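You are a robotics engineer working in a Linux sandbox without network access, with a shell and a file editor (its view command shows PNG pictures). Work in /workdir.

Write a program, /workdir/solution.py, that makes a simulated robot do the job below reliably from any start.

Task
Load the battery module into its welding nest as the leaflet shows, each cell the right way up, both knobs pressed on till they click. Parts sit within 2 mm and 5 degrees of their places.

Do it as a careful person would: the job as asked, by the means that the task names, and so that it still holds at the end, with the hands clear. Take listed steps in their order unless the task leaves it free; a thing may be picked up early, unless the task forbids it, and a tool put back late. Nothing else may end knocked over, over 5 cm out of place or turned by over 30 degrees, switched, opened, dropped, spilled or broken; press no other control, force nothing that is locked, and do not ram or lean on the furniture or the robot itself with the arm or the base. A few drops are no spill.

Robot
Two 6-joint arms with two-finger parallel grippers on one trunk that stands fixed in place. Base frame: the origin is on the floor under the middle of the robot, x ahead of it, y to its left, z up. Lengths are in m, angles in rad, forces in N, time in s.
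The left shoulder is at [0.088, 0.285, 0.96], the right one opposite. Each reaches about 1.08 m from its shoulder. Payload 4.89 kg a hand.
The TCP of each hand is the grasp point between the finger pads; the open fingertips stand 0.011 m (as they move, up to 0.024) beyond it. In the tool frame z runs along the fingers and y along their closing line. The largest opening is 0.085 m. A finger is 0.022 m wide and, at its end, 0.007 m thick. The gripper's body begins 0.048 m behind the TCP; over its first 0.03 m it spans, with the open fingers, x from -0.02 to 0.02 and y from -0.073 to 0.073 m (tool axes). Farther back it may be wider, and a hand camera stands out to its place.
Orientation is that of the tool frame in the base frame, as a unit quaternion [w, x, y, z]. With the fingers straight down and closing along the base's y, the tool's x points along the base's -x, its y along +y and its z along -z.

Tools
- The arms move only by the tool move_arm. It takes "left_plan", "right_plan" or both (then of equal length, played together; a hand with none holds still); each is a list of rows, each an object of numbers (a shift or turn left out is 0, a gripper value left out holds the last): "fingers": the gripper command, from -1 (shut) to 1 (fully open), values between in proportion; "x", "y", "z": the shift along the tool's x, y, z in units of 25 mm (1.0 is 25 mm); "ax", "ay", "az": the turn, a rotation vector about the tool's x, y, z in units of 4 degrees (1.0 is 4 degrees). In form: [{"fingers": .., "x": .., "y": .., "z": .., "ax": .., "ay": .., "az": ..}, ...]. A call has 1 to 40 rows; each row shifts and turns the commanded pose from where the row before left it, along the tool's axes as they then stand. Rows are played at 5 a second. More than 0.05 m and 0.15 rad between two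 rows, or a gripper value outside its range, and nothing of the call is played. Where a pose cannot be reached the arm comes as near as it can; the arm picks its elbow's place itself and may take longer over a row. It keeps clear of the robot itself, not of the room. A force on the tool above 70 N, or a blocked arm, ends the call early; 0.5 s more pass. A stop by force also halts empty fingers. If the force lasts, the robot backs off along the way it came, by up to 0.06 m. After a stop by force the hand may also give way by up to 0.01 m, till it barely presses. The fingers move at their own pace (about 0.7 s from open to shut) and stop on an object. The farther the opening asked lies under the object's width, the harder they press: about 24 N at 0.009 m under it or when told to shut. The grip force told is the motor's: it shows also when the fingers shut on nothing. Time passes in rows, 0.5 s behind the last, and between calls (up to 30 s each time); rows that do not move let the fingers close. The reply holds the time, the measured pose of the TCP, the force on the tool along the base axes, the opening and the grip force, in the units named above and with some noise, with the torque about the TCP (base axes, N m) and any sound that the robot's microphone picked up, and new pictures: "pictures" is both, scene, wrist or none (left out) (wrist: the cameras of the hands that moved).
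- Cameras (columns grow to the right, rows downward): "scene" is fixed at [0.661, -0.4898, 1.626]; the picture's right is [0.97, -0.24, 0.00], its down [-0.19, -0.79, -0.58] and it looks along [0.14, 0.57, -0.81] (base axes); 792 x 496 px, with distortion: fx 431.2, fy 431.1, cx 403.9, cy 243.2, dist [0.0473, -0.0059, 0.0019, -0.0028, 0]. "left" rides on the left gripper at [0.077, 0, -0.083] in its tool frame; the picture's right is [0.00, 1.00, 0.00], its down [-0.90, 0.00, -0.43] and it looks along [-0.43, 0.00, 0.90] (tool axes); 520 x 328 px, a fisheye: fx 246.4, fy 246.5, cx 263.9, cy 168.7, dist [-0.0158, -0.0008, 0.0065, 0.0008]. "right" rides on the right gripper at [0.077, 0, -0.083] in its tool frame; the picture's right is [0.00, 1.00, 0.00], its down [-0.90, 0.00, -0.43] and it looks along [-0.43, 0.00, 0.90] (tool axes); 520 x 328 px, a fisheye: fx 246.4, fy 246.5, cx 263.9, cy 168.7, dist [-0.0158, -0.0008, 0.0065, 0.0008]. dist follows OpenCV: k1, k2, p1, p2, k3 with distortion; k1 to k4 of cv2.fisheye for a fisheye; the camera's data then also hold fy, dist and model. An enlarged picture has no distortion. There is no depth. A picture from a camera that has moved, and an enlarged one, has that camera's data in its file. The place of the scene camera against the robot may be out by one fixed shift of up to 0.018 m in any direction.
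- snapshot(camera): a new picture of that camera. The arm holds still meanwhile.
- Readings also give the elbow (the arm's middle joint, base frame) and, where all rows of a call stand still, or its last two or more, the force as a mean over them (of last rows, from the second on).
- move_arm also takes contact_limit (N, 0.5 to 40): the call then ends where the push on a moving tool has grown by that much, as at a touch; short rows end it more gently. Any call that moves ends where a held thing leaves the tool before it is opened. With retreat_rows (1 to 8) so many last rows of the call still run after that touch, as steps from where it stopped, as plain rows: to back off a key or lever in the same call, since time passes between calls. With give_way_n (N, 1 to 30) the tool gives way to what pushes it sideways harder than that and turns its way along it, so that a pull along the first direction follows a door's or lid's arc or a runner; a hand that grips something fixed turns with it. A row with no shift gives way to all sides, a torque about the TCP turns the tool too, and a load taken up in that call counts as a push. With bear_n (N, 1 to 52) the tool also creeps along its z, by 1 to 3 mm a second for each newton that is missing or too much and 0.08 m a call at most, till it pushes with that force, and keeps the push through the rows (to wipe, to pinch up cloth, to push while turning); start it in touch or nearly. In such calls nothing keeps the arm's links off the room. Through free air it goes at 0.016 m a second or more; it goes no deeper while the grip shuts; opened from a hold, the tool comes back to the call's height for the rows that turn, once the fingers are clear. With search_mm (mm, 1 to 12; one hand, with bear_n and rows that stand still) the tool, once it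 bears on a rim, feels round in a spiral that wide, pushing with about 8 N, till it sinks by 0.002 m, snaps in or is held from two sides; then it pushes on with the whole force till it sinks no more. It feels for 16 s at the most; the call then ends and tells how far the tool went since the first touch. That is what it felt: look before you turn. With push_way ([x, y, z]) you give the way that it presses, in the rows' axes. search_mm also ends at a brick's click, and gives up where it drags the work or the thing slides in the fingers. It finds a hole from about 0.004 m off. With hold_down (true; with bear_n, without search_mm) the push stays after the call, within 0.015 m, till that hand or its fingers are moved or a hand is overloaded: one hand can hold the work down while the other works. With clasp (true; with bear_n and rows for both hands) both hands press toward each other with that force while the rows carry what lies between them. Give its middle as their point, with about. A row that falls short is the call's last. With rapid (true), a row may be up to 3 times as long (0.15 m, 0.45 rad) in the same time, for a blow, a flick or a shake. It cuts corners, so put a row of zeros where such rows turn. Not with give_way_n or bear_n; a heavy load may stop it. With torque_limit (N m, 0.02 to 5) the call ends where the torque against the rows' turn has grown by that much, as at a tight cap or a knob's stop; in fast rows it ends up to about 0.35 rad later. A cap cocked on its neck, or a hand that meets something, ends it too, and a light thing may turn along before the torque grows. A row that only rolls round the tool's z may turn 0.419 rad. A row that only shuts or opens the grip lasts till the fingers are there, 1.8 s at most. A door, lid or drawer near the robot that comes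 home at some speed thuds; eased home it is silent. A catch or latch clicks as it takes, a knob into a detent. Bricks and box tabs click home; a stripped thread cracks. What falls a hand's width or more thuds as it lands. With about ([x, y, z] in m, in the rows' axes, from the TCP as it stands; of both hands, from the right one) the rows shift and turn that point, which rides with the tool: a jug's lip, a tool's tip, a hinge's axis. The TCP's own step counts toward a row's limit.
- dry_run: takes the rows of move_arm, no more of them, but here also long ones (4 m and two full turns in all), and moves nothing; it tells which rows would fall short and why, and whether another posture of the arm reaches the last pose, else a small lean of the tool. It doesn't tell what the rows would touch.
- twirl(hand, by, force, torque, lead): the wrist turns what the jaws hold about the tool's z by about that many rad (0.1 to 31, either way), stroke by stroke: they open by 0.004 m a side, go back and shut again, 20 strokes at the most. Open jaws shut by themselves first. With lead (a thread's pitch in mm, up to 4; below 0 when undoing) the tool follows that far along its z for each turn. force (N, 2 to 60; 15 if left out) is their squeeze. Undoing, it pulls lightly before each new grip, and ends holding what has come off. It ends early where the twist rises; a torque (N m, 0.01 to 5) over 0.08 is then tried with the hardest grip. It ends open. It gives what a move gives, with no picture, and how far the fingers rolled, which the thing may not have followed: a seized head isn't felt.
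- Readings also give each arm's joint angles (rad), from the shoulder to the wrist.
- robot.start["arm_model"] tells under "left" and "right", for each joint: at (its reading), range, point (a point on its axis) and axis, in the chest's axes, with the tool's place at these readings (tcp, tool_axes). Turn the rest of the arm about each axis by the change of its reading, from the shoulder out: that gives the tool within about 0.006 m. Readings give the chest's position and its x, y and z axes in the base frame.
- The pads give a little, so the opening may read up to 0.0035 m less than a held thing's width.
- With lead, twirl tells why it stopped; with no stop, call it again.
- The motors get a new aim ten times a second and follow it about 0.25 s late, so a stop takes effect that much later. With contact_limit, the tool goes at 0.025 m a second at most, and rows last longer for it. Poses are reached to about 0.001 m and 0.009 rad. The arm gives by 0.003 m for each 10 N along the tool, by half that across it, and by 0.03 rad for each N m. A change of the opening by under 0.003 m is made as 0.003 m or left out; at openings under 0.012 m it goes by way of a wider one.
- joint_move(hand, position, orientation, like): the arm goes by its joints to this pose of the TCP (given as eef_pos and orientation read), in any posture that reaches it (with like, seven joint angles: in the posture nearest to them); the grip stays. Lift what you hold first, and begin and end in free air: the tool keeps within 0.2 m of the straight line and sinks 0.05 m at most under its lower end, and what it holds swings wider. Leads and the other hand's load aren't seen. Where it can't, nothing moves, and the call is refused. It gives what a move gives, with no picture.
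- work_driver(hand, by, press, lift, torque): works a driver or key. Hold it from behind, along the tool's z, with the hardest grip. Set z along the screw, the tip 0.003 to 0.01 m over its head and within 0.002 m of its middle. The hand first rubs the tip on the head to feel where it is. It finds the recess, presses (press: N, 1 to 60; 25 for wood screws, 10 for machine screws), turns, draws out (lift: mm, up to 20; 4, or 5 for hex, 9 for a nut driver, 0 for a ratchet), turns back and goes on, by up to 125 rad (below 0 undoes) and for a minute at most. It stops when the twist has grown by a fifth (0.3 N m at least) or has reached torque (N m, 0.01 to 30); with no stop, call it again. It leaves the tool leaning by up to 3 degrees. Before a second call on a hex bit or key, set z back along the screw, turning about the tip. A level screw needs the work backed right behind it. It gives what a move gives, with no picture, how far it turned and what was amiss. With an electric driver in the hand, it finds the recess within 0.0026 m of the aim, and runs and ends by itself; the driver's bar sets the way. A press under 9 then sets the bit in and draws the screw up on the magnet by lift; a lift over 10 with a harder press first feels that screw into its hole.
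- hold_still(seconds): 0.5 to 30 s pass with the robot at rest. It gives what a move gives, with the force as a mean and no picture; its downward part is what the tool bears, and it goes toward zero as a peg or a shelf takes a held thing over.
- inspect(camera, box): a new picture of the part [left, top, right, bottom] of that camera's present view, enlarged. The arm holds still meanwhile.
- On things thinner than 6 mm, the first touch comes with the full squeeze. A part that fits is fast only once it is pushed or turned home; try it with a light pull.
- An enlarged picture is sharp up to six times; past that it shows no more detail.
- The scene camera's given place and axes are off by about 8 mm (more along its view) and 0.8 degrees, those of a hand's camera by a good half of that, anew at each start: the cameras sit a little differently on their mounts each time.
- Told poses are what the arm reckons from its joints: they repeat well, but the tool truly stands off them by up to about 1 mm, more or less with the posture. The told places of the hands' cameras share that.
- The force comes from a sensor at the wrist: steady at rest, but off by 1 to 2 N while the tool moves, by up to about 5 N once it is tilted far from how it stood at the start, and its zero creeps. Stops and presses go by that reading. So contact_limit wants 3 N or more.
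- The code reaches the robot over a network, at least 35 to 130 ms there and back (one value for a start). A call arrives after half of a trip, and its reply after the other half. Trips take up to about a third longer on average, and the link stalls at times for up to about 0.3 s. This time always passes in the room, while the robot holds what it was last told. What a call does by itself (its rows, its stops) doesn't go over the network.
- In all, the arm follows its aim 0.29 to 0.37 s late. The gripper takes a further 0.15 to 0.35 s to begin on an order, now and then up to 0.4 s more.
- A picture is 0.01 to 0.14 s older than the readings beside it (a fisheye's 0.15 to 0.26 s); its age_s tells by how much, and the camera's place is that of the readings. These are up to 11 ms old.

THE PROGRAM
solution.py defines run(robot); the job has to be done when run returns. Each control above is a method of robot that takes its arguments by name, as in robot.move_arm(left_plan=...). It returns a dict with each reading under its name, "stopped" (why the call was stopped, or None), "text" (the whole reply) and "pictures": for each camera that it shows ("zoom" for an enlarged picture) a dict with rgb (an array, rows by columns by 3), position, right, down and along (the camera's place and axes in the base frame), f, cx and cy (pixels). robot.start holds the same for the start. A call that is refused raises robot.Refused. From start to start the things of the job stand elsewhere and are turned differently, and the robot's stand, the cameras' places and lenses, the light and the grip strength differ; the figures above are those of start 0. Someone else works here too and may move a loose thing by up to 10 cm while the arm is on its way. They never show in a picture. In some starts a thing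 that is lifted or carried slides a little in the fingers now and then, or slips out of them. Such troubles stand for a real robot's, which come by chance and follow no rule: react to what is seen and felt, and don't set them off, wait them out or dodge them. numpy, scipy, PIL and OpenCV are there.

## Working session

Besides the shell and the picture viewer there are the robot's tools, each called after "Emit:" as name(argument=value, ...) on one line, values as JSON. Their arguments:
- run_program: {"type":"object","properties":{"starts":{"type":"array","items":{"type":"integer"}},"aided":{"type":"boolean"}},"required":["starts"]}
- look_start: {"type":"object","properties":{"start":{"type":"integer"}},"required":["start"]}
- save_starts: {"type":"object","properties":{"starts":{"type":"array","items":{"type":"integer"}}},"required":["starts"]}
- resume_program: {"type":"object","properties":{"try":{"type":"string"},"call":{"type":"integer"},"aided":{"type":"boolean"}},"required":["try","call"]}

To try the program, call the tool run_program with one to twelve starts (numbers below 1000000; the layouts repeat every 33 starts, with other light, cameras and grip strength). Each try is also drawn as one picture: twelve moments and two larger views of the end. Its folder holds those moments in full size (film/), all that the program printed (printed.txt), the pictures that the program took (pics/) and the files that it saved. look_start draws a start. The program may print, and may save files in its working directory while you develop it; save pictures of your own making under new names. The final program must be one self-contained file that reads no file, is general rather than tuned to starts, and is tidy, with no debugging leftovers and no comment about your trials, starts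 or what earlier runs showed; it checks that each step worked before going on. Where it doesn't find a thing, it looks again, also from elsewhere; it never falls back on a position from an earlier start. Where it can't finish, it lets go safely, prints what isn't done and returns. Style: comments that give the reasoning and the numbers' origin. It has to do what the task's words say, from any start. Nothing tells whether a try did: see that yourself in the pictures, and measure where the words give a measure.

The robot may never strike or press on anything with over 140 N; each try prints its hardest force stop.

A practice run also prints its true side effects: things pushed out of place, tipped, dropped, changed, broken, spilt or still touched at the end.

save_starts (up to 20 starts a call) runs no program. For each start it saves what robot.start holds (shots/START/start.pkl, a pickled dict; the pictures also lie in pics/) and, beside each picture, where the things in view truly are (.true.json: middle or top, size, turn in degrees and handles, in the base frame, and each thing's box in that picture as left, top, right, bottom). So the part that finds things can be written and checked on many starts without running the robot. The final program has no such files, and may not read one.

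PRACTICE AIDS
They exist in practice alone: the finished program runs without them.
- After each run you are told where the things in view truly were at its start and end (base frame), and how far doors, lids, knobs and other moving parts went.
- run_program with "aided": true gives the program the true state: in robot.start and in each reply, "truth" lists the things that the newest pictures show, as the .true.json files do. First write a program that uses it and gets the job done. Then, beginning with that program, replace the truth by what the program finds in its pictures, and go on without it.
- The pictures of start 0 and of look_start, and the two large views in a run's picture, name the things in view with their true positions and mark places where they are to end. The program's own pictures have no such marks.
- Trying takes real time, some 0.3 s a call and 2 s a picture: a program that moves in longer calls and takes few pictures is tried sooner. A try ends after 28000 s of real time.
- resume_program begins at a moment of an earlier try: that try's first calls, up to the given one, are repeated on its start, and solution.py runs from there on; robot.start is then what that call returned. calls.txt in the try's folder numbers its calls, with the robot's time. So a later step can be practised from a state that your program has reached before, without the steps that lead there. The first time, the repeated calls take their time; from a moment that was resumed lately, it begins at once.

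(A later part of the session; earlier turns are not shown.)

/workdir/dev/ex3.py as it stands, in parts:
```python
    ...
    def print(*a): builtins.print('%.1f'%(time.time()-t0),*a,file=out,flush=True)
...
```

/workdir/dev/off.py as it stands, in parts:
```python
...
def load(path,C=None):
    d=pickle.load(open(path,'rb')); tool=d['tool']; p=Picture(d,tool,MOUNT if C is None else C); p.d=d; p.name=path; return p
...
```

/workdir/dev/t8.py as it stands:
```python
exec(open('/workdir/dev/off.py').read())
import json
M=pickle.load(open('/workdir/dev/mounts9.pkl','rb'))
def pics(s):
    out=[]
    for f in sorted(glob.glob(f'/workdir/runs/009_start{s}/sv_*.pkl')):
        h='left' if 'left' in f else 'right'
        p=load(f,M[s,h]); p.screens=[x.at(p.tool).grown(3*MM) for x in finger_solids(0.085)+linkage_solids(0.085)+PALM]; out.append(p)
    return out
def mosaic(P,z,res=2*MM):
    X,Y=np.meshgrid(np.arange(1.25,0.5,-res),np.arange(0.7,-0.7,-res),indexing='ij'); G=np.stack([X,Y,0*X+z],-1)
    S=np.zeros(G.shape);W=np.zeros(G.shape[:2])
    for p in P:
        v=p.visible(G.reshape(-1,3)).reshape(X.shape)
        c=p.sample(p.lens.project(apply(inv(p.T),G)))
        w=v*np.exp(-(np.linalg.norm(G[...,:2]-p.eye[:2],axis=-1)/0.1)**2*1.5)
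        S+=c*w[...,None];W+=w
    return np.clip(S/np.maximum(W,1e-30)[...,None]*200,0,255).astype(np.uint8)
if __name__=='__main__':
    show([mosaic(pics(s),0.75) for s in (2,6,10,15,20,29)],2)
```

View /workdir/start0/pics/000_scene.png

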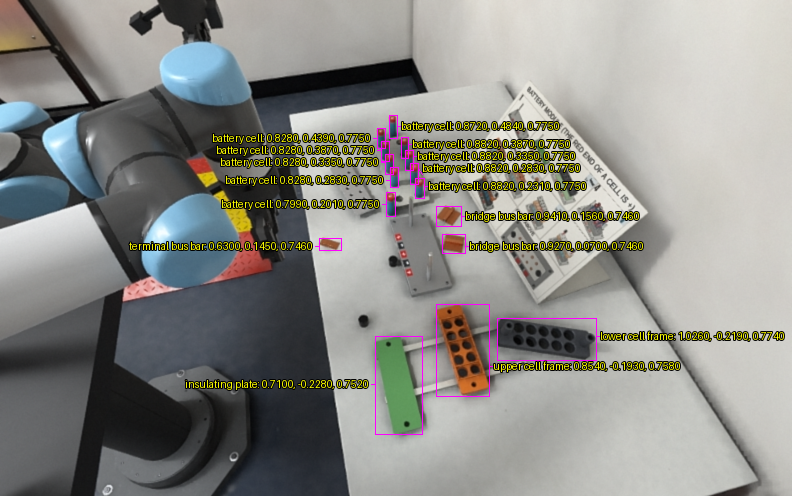

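```bash
cd /workdir; export OPENBLAS_NUM_THREADS=1; python3 dev/t8.py; python3 - <<'E'
import json
for s in range(33):
    t=json.load(open(f'shots/{s}/pics/000_scene.true.json')); t=t.get('things',t)
    o=[]
    for n,k in (('insul','P'),('lower','L'),('upper','U'),('bridge','B'),('terminal','T'),('mask','M')):
        for e in t:
            if n in e['name']: o.append('%s %.2f,%.2f y%d t%d'%(k,e['centre'][0],e['centre'][1],e['yaw'],e.get('tilt',0)))
    c=[e['centre'] for e in t if e['name']=='battery cell']
    print(s,'|'.join(o),'cells x %.2f-%.2f y %.2f-%.2f'%(min(a[0] for a in c),max(a[0] for a in c),min(a[1] for a in c),max(a[1] for a in c)))
E
```

```text
0 P 0.71,-0.23 y-91 t0|L 1.03,-0.22 y-22 t5|U 0.85,-0.19 y-91 t0|B 0.93,0.07 y-117 t0|B 0.94,0.16 y-48 t0|T 0.63,0.14 y-124 t0 cells x 0.80-0.88 y 0.20-0.48
1 P 0.73,-0.31 y-90 t0|L 1.02,-0.34 y59 t0|U 0.86,-0.31 y-90 t0|B 0.68,0.07 y-168 t0|B 0.74,-0.09 y-11 t0|T 0.63,0.15 y-176 t0 cells x 0.77-0.97 y 0.09-0.43
2 P 0.73,-0.31 y-90 t0|L 1.03,-0.32 y-145 t4|U 0.82,-0.31 y-90 t0|B 0.64,-0.02 y170 t0|B 0.91,-0.11 y-104 t0|M 0.73,0.22 y64 t0 cells x 0.72-0.88 y 0.02-0.40
3 P 0.74,-0.33 y-88 t0|L 0.91,-0.34 y-89 t0|U 0.83,-0.36 y-90 t0|B 0.98,0.19 y-82 t0|B 0.92,-0.11 y179 t0|T 0.63,-0.22 y62 t0 cells x 0.83-0.92 y 0.08-0.29
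4 P 0.75,-0.36 y-92 t0|L 1.07,-0.35 y61 t0|U 0.90,-0.34 y-94 t0|B 0.92,-0.10 y27 t0|B 0.72,0.11 y-132 t0|T 0.73,-0.04 y22 t0 cells x 0.83-0.92 y 0.03-0.29
5 P 0.70,-0.29 y-93 t0|L 0.97,-0.40 y155 t6|U 0.91,-0.17 y52 t0|B 0.72,0.28 y43 t0|B 0.66,0.03 y-134 t0|T 0.61,-0.11 y92 t0 cells x 0.71-0.96 y 0.09-0.38
6 P 0.73,-0.43 y-92 t0|L 0.93,-0.33 y-98 t5|U 0.83,-0.41 y-90 t0|B 0.73,-0.15 y37 t0|B 0.63,-0.09 y-67 t0|T 1.02,0.03 y70 t0 cells x 0.78-1.02 y -0.02-0.26
7 P 0.72,-0.29 y-89 t0|L 0.95,-0.38 y81 t5|U 0.83,-0.31 y-93 t0|B 0.63,-0.17 y128 t0|B 0.67,0.01 y-62 t0|T 0.72,0.18 y-102 t0 cells x 0.83-0.93 y 0.13-0.34
8 P 0.69,-0.31 y-89 t0|L 1.07,-0.34 y104 t0|U 0.87,-0.34 y-89 t0|B 0.70,0.14 y88 t0|B 0.72,-0.04 y-120 t0|T 0.92,-0.18 y-132 t0 cells x 0.83-0.97 y 0.13-0.34
9 P 0.77,-0.31 y-90 t0|L 0.69,-0.33 y-91 t0|U 0.88,-0.31 y-90 t0|B 0.77,0.09 y-139 t0|B 0.79,0.19 y-80 t0|T 0.78,-0.17 y-117 t0 cells x 0.81-0.94 y -0.02-0.37
10 P 0.69,-0.40 y-91 t0|L 0.99,-0.40 y-43 t13|U 0.83,-0.36 y-90 t0|B 0.94,-0.07 y-90 t0|B 0.66,0.02 y-6 t0|T 0.77,-0.11 y-12 t0 cells x 0.79-0.94 y 0.03-0.33
11 P 0.75,-0.36 y-91 t0|L 0.92,-0.45 y-100 t4|U 0.83,-0.36 y-90 t0|B 0.94,0.06 y-111 t0|B 0.91,-0.17 y172 t0|T 0.71,-0.13 y-21 t0 cells x 0.83-0.97 y 0.08-0.29
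12 P 0.78,-0.29 y-90 t0|L 1.01,-0.33 y-85 t0|U 0.88,-0.31 y-90 t0|B 0.73,-0.00 y49 t0|B 0.77,0.22 y131 t0|T 0.74,-0.10 y-100 t0 cells x 0.84-0.93 y 0.09-0.38
13 P 0.73,-0.28 y-93 t0|L 1.00,-0.31 y-51 t12|U 0.82,-0.24 y-94 t0|B 0.73,0.08 y170 t0|B 0.63,-0.21 y-69 t0|T 0.67,-0.06 y-124 t0 cells x 0.74-1.00 y 0.11-0.42
14 P 0.73,-0.38 y-91 t0|L 0.95,-0.36 y78 t0|U 0.83,-0.45 y-84 t4|B 0.75,-0.10 y-116 t0|B 0.64,0.02 y-63 t0|T 0.91,-0.12 y13 t0 cells x 0.83-0.95 y 0.08-0.33
15 P 0.74,-0.14 y-86 t5|L 0.97,-0.27 y-8 t14|U 0.82,-0.19 y-89 t0|B 0.71,0.11 y0 t0|B 0.91,0.00 y77 t0|T 0.97,-0.12 y-163 t0 cells x 0.66-0.93 y 0.10-0.44
16 P 0.74,-0.33 y-93 t0|L 1.03,-0.38 y-114 t0|U 0.84,-0.29 y-92 t0|B 0.75,0.01 y150 t0|B 0.66,-0.08 y-159 t0|T 0.93,-0.19 y-135 t0 cells x 0.75-0.98 y 0.07-0.34
17 P 0.73,-0.31 y-91 t0|L 0.94,-0.14 y-90 t0|U 0.81,-0.31 y-90 t0|B 0.68,0.01 y-154 t0|B 0.93,0.05 y118 t0|T 0.64,-0.10 y165 t0 cells x 0.82-1.01 y 0.09-0.34
18 P 0.73,-0.26 y-90 t0|L 0.93,-0.38 y83 t4|U 0.81,-0.26 y-92 t0|B 0.93,-0.05 y30 t0|B 0.76,0.03 y-171 t0|T 0.72,0.14 y-108 t0 cells x 0.69-1.02 y 0.08-0.42
19 P 0.73,-0.31 y-90 t0|L 0.63,-0.29 y81 t0|U 0.82,-0.34 y-100 t0|B 0.75,-0.03 y68 t0|B 0.94,-0.20 y-31 t0|T 0.93,-0.07 y127 t0 cells x 0.78-0.95 y 0.12-0.34
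20 P 0.70,-0.40 y-97 t4|L 0.94,-0.44 y74 t5|U 0.83,-0.51 y-90 t0|B 0.65,-0.17 y173 t0|B 0.68,-0.02 y-61 t0|T 0.93,-0.20 y25 t0 cells x 0.80-0.92 y -0.11-0.22
21 P 0.75,-0.38 y-92 t0|L 0.93,-0.43 y-113 t0|U 0.83,-0.41 y-90 t0|B 0.64,-0.39 y142 t0|B 0.97,-0.19 y26 t0|T 0.83,-0.28 y-97 t0 cells x 0.70-0.96 y 0.01-0.24
22 P 0.80,-0.31 y-88 t0|L 1.09,-0.35 y-100 t0|U 0.88,-0.31 y-90 t0|B 1.02,0.15 y46 t0|B 0.79,-0.01 y-73 t0|T 0.66,0.00 y-24 t0 cells x 0.84-0.93 y 0.13-0.46
23 P 0.73,-0.36 y-90 t0|L 1.03,-0.39 y14 t4|U 0.83,-0.37 y-86 t0|B 0.92,-0.03 y109 t0|B 0.63,-0.37 y71 t0|T 0.75,0.03 y49 t0 cells x 0.83-0.89 y 0.08-0.33
24 P 0.73,-0.31 y-90 t0|L 0.90,-0.27 y-98 t0|U 0.64,-0.34 y96 t0|B 0.65,-0.03 y-84 t0|B 0.93,-0.03 y-15 t0|T 0.95,-0.18 y-170 t0 cells x 0.81-1.01 y 0.08-0.34
25 P 0.69,-0.34 y-93 t0|L 1.06,-0.32 y106 t0|U 0.87,-0.26 y-84 t0|B 0.93,-0.01 y151 t0|B 0.69,0.06 y9 t0|T 0.67,-0.05 y-35 t0 cells x 0.74-0.92 y 0.13-0.34
26 P 0.73,-0.31 y-90 t0|L 1.11,-0.33 y-143 t0|U 0.89,-0.29 y-86 t0|B 0.73,0.01 y-104 t0|B 0.65,-0.33 y-175 t0|T 0.93,0.08 y3 t0 cells x 0.78-0.99 y 0.08-0.34
27 P 0.71,-0.33 y-87 t0|L 1.03,-0.33 y59 t11|U 0.85,-0.30 y90 t0|B 0.64,-0.09 y-132 t0|B 0.65,0.02 y57 t0|T 0.93,-0.04 y-180 t0 cells x 0.83-0.91 y 0.09-0.37
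28 P 0.74,-0.26 y-88 t0|L 1.05,-0.33 y-146 t0|U 0.83,-0.26 y-90 t0|B 0.66,-0.07 y-42 t0|B 0.92,-0.01 y31 t0|T 0.72,0.07 y-32 t0 cells x 0.79-0.96 y 0.18-0.41
29 P 0.73,-0.31 y-90 t0|L 0.87,-0.29 y120 t0|U 0.74,0.03 y87 t0|B 0.64,0.05 y-115 t0|B 0.94,0.15 y-15 t0|T 0.91,-0.04 y15 t0 cells x 0.83-1.00 y 0.13-0.34
30 P 0.74,-0.29 y-90 t0|L 0.95,-0.14 y98 t0|U 0.86,-0.43 y110 t4|B 0.88,-0.19 y-8 t0|B 0.63,-0.33 y1 t0|T 0.71,0.04 y10 t0 cells x 0.78-0.88 y 0.08-0.43
31 P 0.73,-0.31 y-90 t0|L 1.04,-0.35 y-26 t0|U 0.87,-0.28 y-81 t0|B 0.96,0.11 y-81 t0|B 0.77,0.11 y44 t0|T 0.91,-0.10 y-28 t0 cells x 0.65-0.97 y 0.13-0.40
32 P 0.73,-0.26 y-90 t0|L 0.99,-0.33 y-12 t11|U 0.83,-0.26 y-90 t0|B 0.95,0.08 y23 t0|B 0.75,-0.03 y21 t0|T 0.73,0.05 y157 t0 cells x 0.83-0.95 y 0.14-0.39Traceback (most recent call last):
  File "/workdir/dev/t8.py", line 20, in <module>
    show([mosaic(pics(s),0.75) for s in (2,6,10,15,20,29)],2)
          ~~~~~~^^^^^^^^^^^^^^
  File "/workdir/dev/t8.py", line 15, in mosaic
    c=p.sample(p.lens.project(apply(inv(p.T),G)))
               ^^^^^^
AttributeError: 'Picture' object has no attribute 'lens'
```

View /workdir/view/a.png

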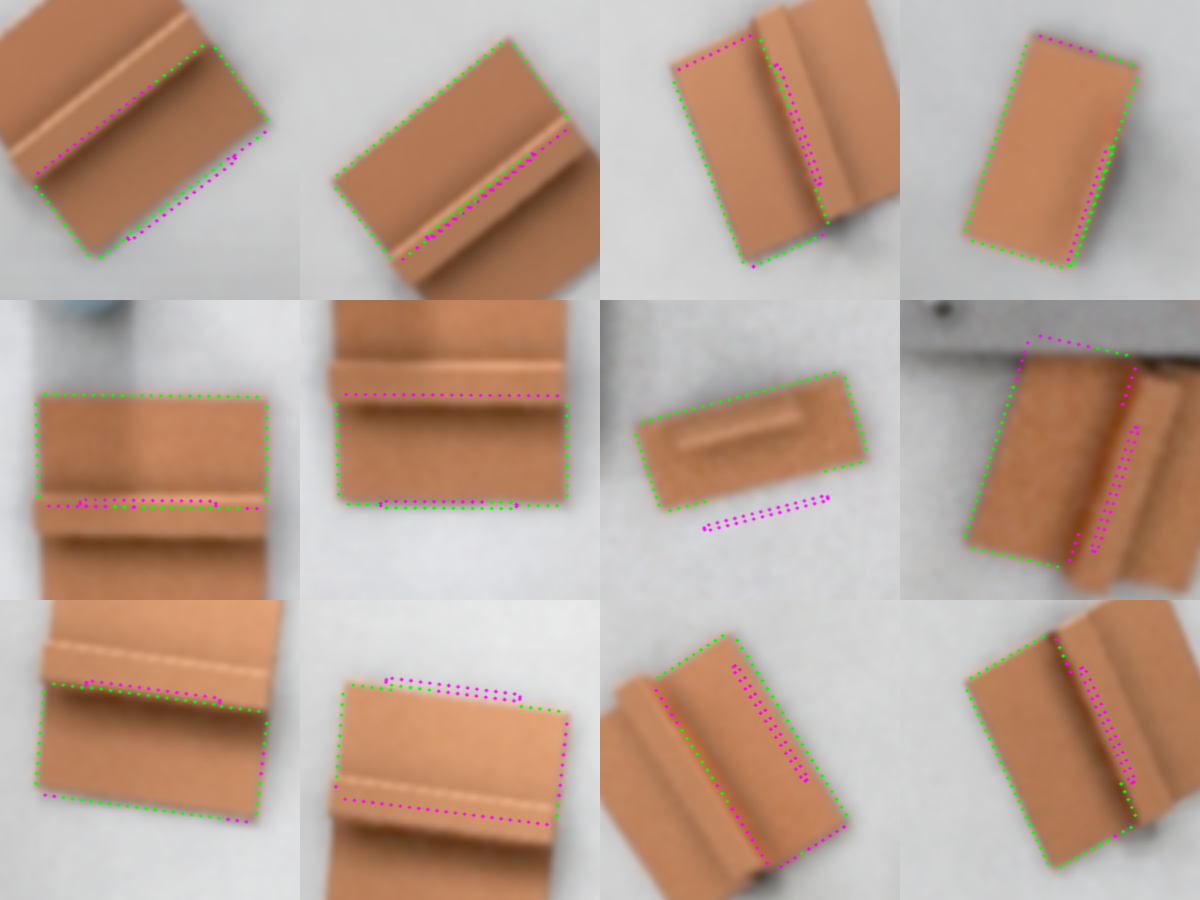

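```bash
cd /workdir; export OPENBLAS_NUM_THREADS=1; sed -i 's/p.lens.project/p.project/' dev/t8.py; python3 dev/t8.py
```

```text
(no output)
```

View /workdir/view/a.png

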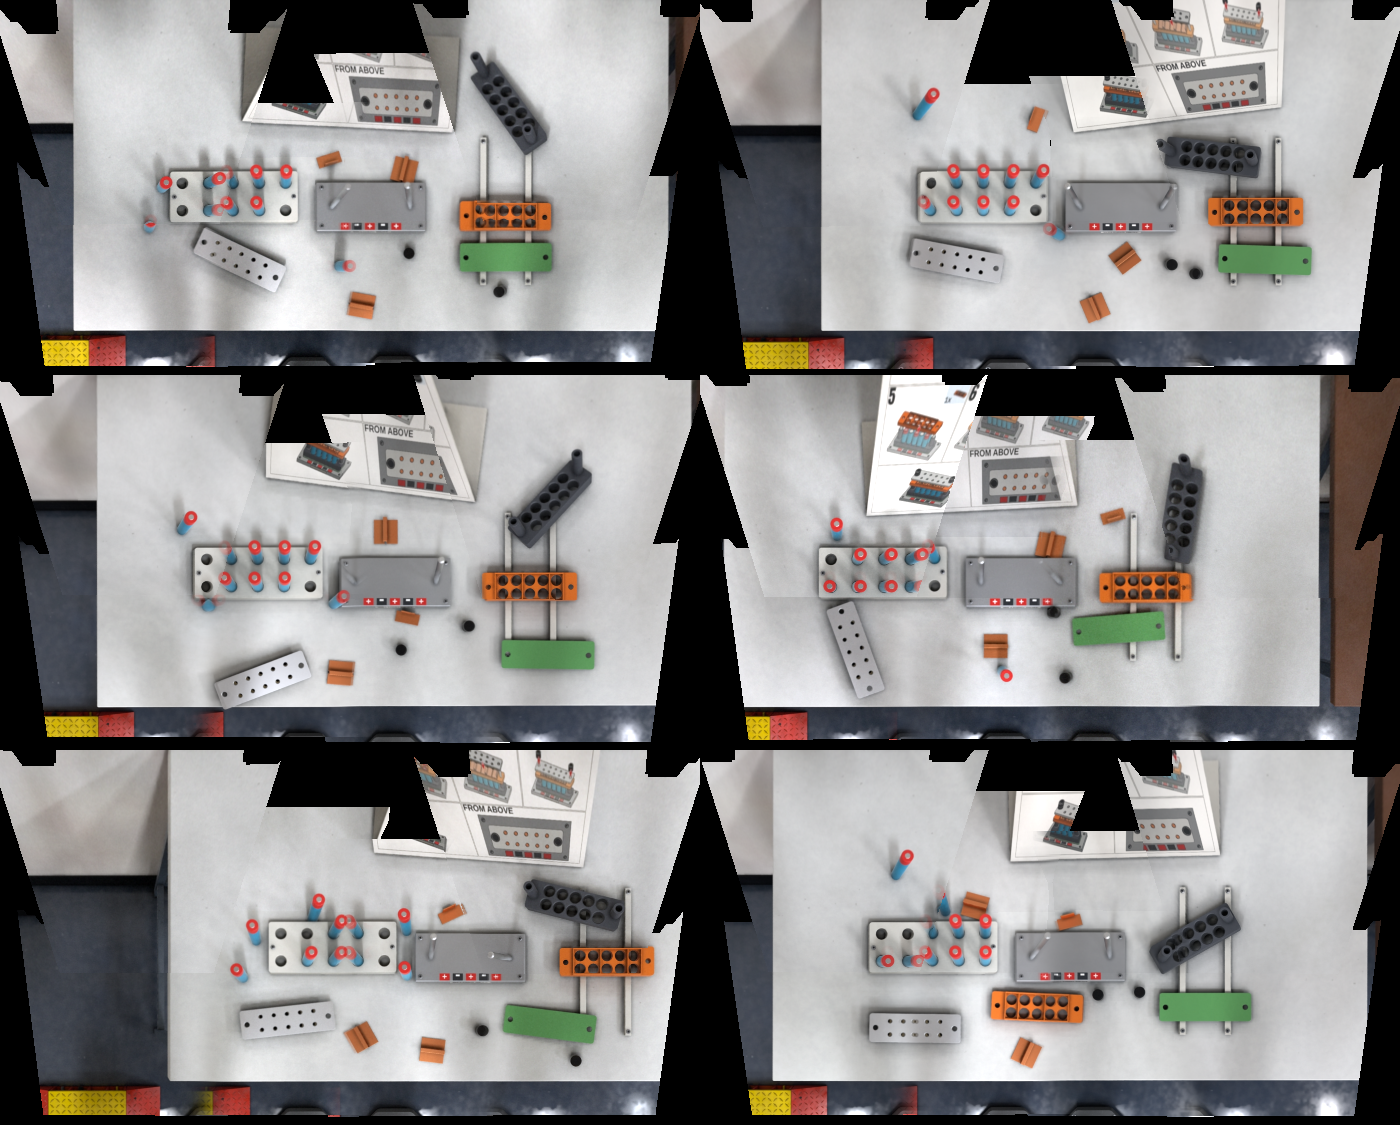

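```bash
cd /workdir; ls -la --time-style=full-iso runs/009_start*/calls.txt; ls runs/009_start2 | head -40; ls runs/009_start2/pics | head; head -20 runs/009_start2/calls.txt; python3 - <<'E'
import pickle
d=pickle.load(open('shots/2/start.pkl','rb')); print(d.keys()); print(d['text'][:600]); print({k:v for k,v in d['pictures']['left'].items() if k!='rgb'})
import numpy as np
for s in range(0,33,3):
    d=pickle.load(open(f'shots/{s}/start.pkl','rb')); print(s,d['left_eef_pos'],d['right_eef_pos'],d['right_orientation'],d['chest position'])
E
```

```text
-rw-r--r-- 1 agent agent 315 1970-01-01 00:00:00.000000000 +0000 runs/009_start10/calls.txt
-rw-r--r-- 1 agent agent 315 1970-01-01 00:00:00.000000000 +0000 runs/009_start15/calls.txt
-rw-r--r-- 1 agent agent 315 1970-01-01 00:00:00.000000000 +0000 runs/009_start2/calls.txt
-rw-r--r-- 1 agent agent 315 1970-01-01 00:00:00.000000000 +0000 runs/009_start20/calls.txt
-rw-r--r-- 1 agent agent 315 1970-01-01 00:00:00.000000000 +0000 runs/009_start29/calls.txt
-rw-r--r-- 1 agent agent 315 1970-01-01 00:00:00.000000000 +0000 runs/009_start6/calls.txt
calls.txt
film
film.png
fing_left.pkl
fing_left.png
fing_right.pkl
fing_right.png
log.txt
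pics
printed.txt
solution.py
sv_left0.pkl
sv_left0.png
sv_left1.pkl
sv_left1.png
sv_left2.pkl
sv_left2.png
sv_left3.pkl
sv_left3.png
sv_right0.pkl
sv_right0.png
sv_right1.pkl
sv_right1.png
sv_right2.pkl
sv_right2.png
sv_right3.pkl
sv_right3.png
000_left.json
000_left.png
000_right.json
000_right.png
000_scene.json
000_scene.png
002_zoom.json
002_zoom.png
003_zoom.json
003_zoom.png
1 2.5 s move_arm
2 2.5 s inspect
3 2.7 s inspect
4 4.8 s move_arm
5 4.8 s inspect
6 7.7 s move_arm
7 7.8 s inspect
8 8.1 s inspect
9 11.6 s move_arm
10 13.6 s move_arm
11 13.7 s inspect
12 13.9 s inspect
13 15.9 s move_arm
14 16.0 s inspect
15 18.9 s move_arm
16 18.9 s inspect
17 19.1 s inspect
18 22.6 s move_arm
dict_keys(['stopped', 'text', 't', 'left_eef_pos', 'left_orientation', 'left_contact_force', 'left_wrist_torque', 'left_grip_width', 'left_finger_force', 'left_joint angles', 'left_elbow', 'right_eef_pos', 'right_orientation', 'right_contact_force', 'right_wrist_torque', 'right_grip_width', 'right_finger_force', 'right_joint angles', 'right_elbow', 'chest position', 'chest axes', 'pictures', 'arm_model'])
t: 0.0
left_eef_pos: [0.6296, 0.3494, 1.0499]
left_orientation: [0.0, 0.001, 1.0, 0.0]
left_contact_force: [0.0, 0.0, 0.0]
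left_wrist_torque: [0.0, 0.0, 0.0]
left_grip_width: 0.0852
left_finger_force: 0.0
left_joint angles: [-0.112, 0.178, 0.0, 1.613, 1.792, 1.571, -0.113]
left_elbow: [0.136, 0.4221, 1.3781]
right_eef_pos: [0.6107, -0.2013, 1.0753]
right_orientation: [0.001, 0.001, 1.0, 0.0]
right_contact_force: [0.0, 0.0, 0.0]
right_wrist_torque: [0.0, 0.0, 0.0]
right_grip_width: 0.0852
right_finger_force: 0.0
right_joint angles: [0.15, 0.211, 0.0, 1.51, 1.724, 1.571, 0.152]
right_elbow: [0.1
{'position': array([0.5516, 0.3488, 1.1327]), 'right': array([ 0.0021,  1.    , -0.0021]), 'down': array([ 0.9025, -0.001 ,  0.4307]), 'along': array([ 0.4307, -0.0027, -0.9025]), 'f': 246.4, 'cx': 263.9, 'cy': 168.7, 'fy': 246.5, 'dist': array([-0.0158, -0.0008,  0.0065,  0.0008]), 'model': 'fisheye', 'age_s': 0.201}
0 [0.4795, 0.3706, 1.0957] [0.5586, -0.0447, 1.0622] [0.0, 0.0, 1.0, 0.001] [-0.0, -0.0, 0.9599]
3 [0.6337, 0.257, 1.107] [0.5747, -0.1488, 1.0705] [-0.001, -0.001, 1.0, 0.0] [0.0, 0.0, 0.9601]
6 [0.587, 0.2144, 1.0485] [0.681, -0.3234, 1.0749] [0.0, 0.0, 1.0, 0.0] [-0.0001, -0.0001, 0.9599]
9 [0.5221, 0.3586, 1.1142] [0.5702, -0.2103, 1.06] [0.0, 0.0, 1.0, 0.0] [0.0001, -0.0, 0.9601]
12 [0.5841, 0.3294, 1.0459] [0.5813, -0.1597, 1.0507] [0.0, 0.0, 1.0, 0.0] [0.0, -0.0001, 0.9601]
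15 [0.5103, 0.4734, 1.0786] [0.553, -0.0948, 1.1317] [0.001, 0.001, 1.0, 0.0] [-0.0001, 0.0002, 0.9602]
18 [0.5565, 0.2959, 1.0434] [0.5523, -0.0928, 1.0689] [0.0, 0.0, 1.0, 0.002] [-0.0002, 0.0001, 0.9599]
21 [0.5038, 0.2461, 1.0807] [0.5722, -0.2702, 1.0969] [0.0, 0.0, 1.0, 0.0] [-0.0, 0.0, 0.9599]
24 [0.6479, 0.3935, 1.0691] [0.5221, -0.2023, 1.0339] [-0.001, 0.0, 1.0, 0.0] [-0.0001, 0.0001, 0.96]
27 [0.6615, 0.3046, 1.0547] [0.5375, -0.1595, 1.1234] [0.0, 0.0, 1.0, 0.0] [0.0, 0.0, 0.96]
30 [0.621, 0.3408, 1.1203] [0.5719, -0.2217, 1.0867] [0.0, 0.001, 1.0, 0.001] [-0.0001, 0.0, 0.9599]
```

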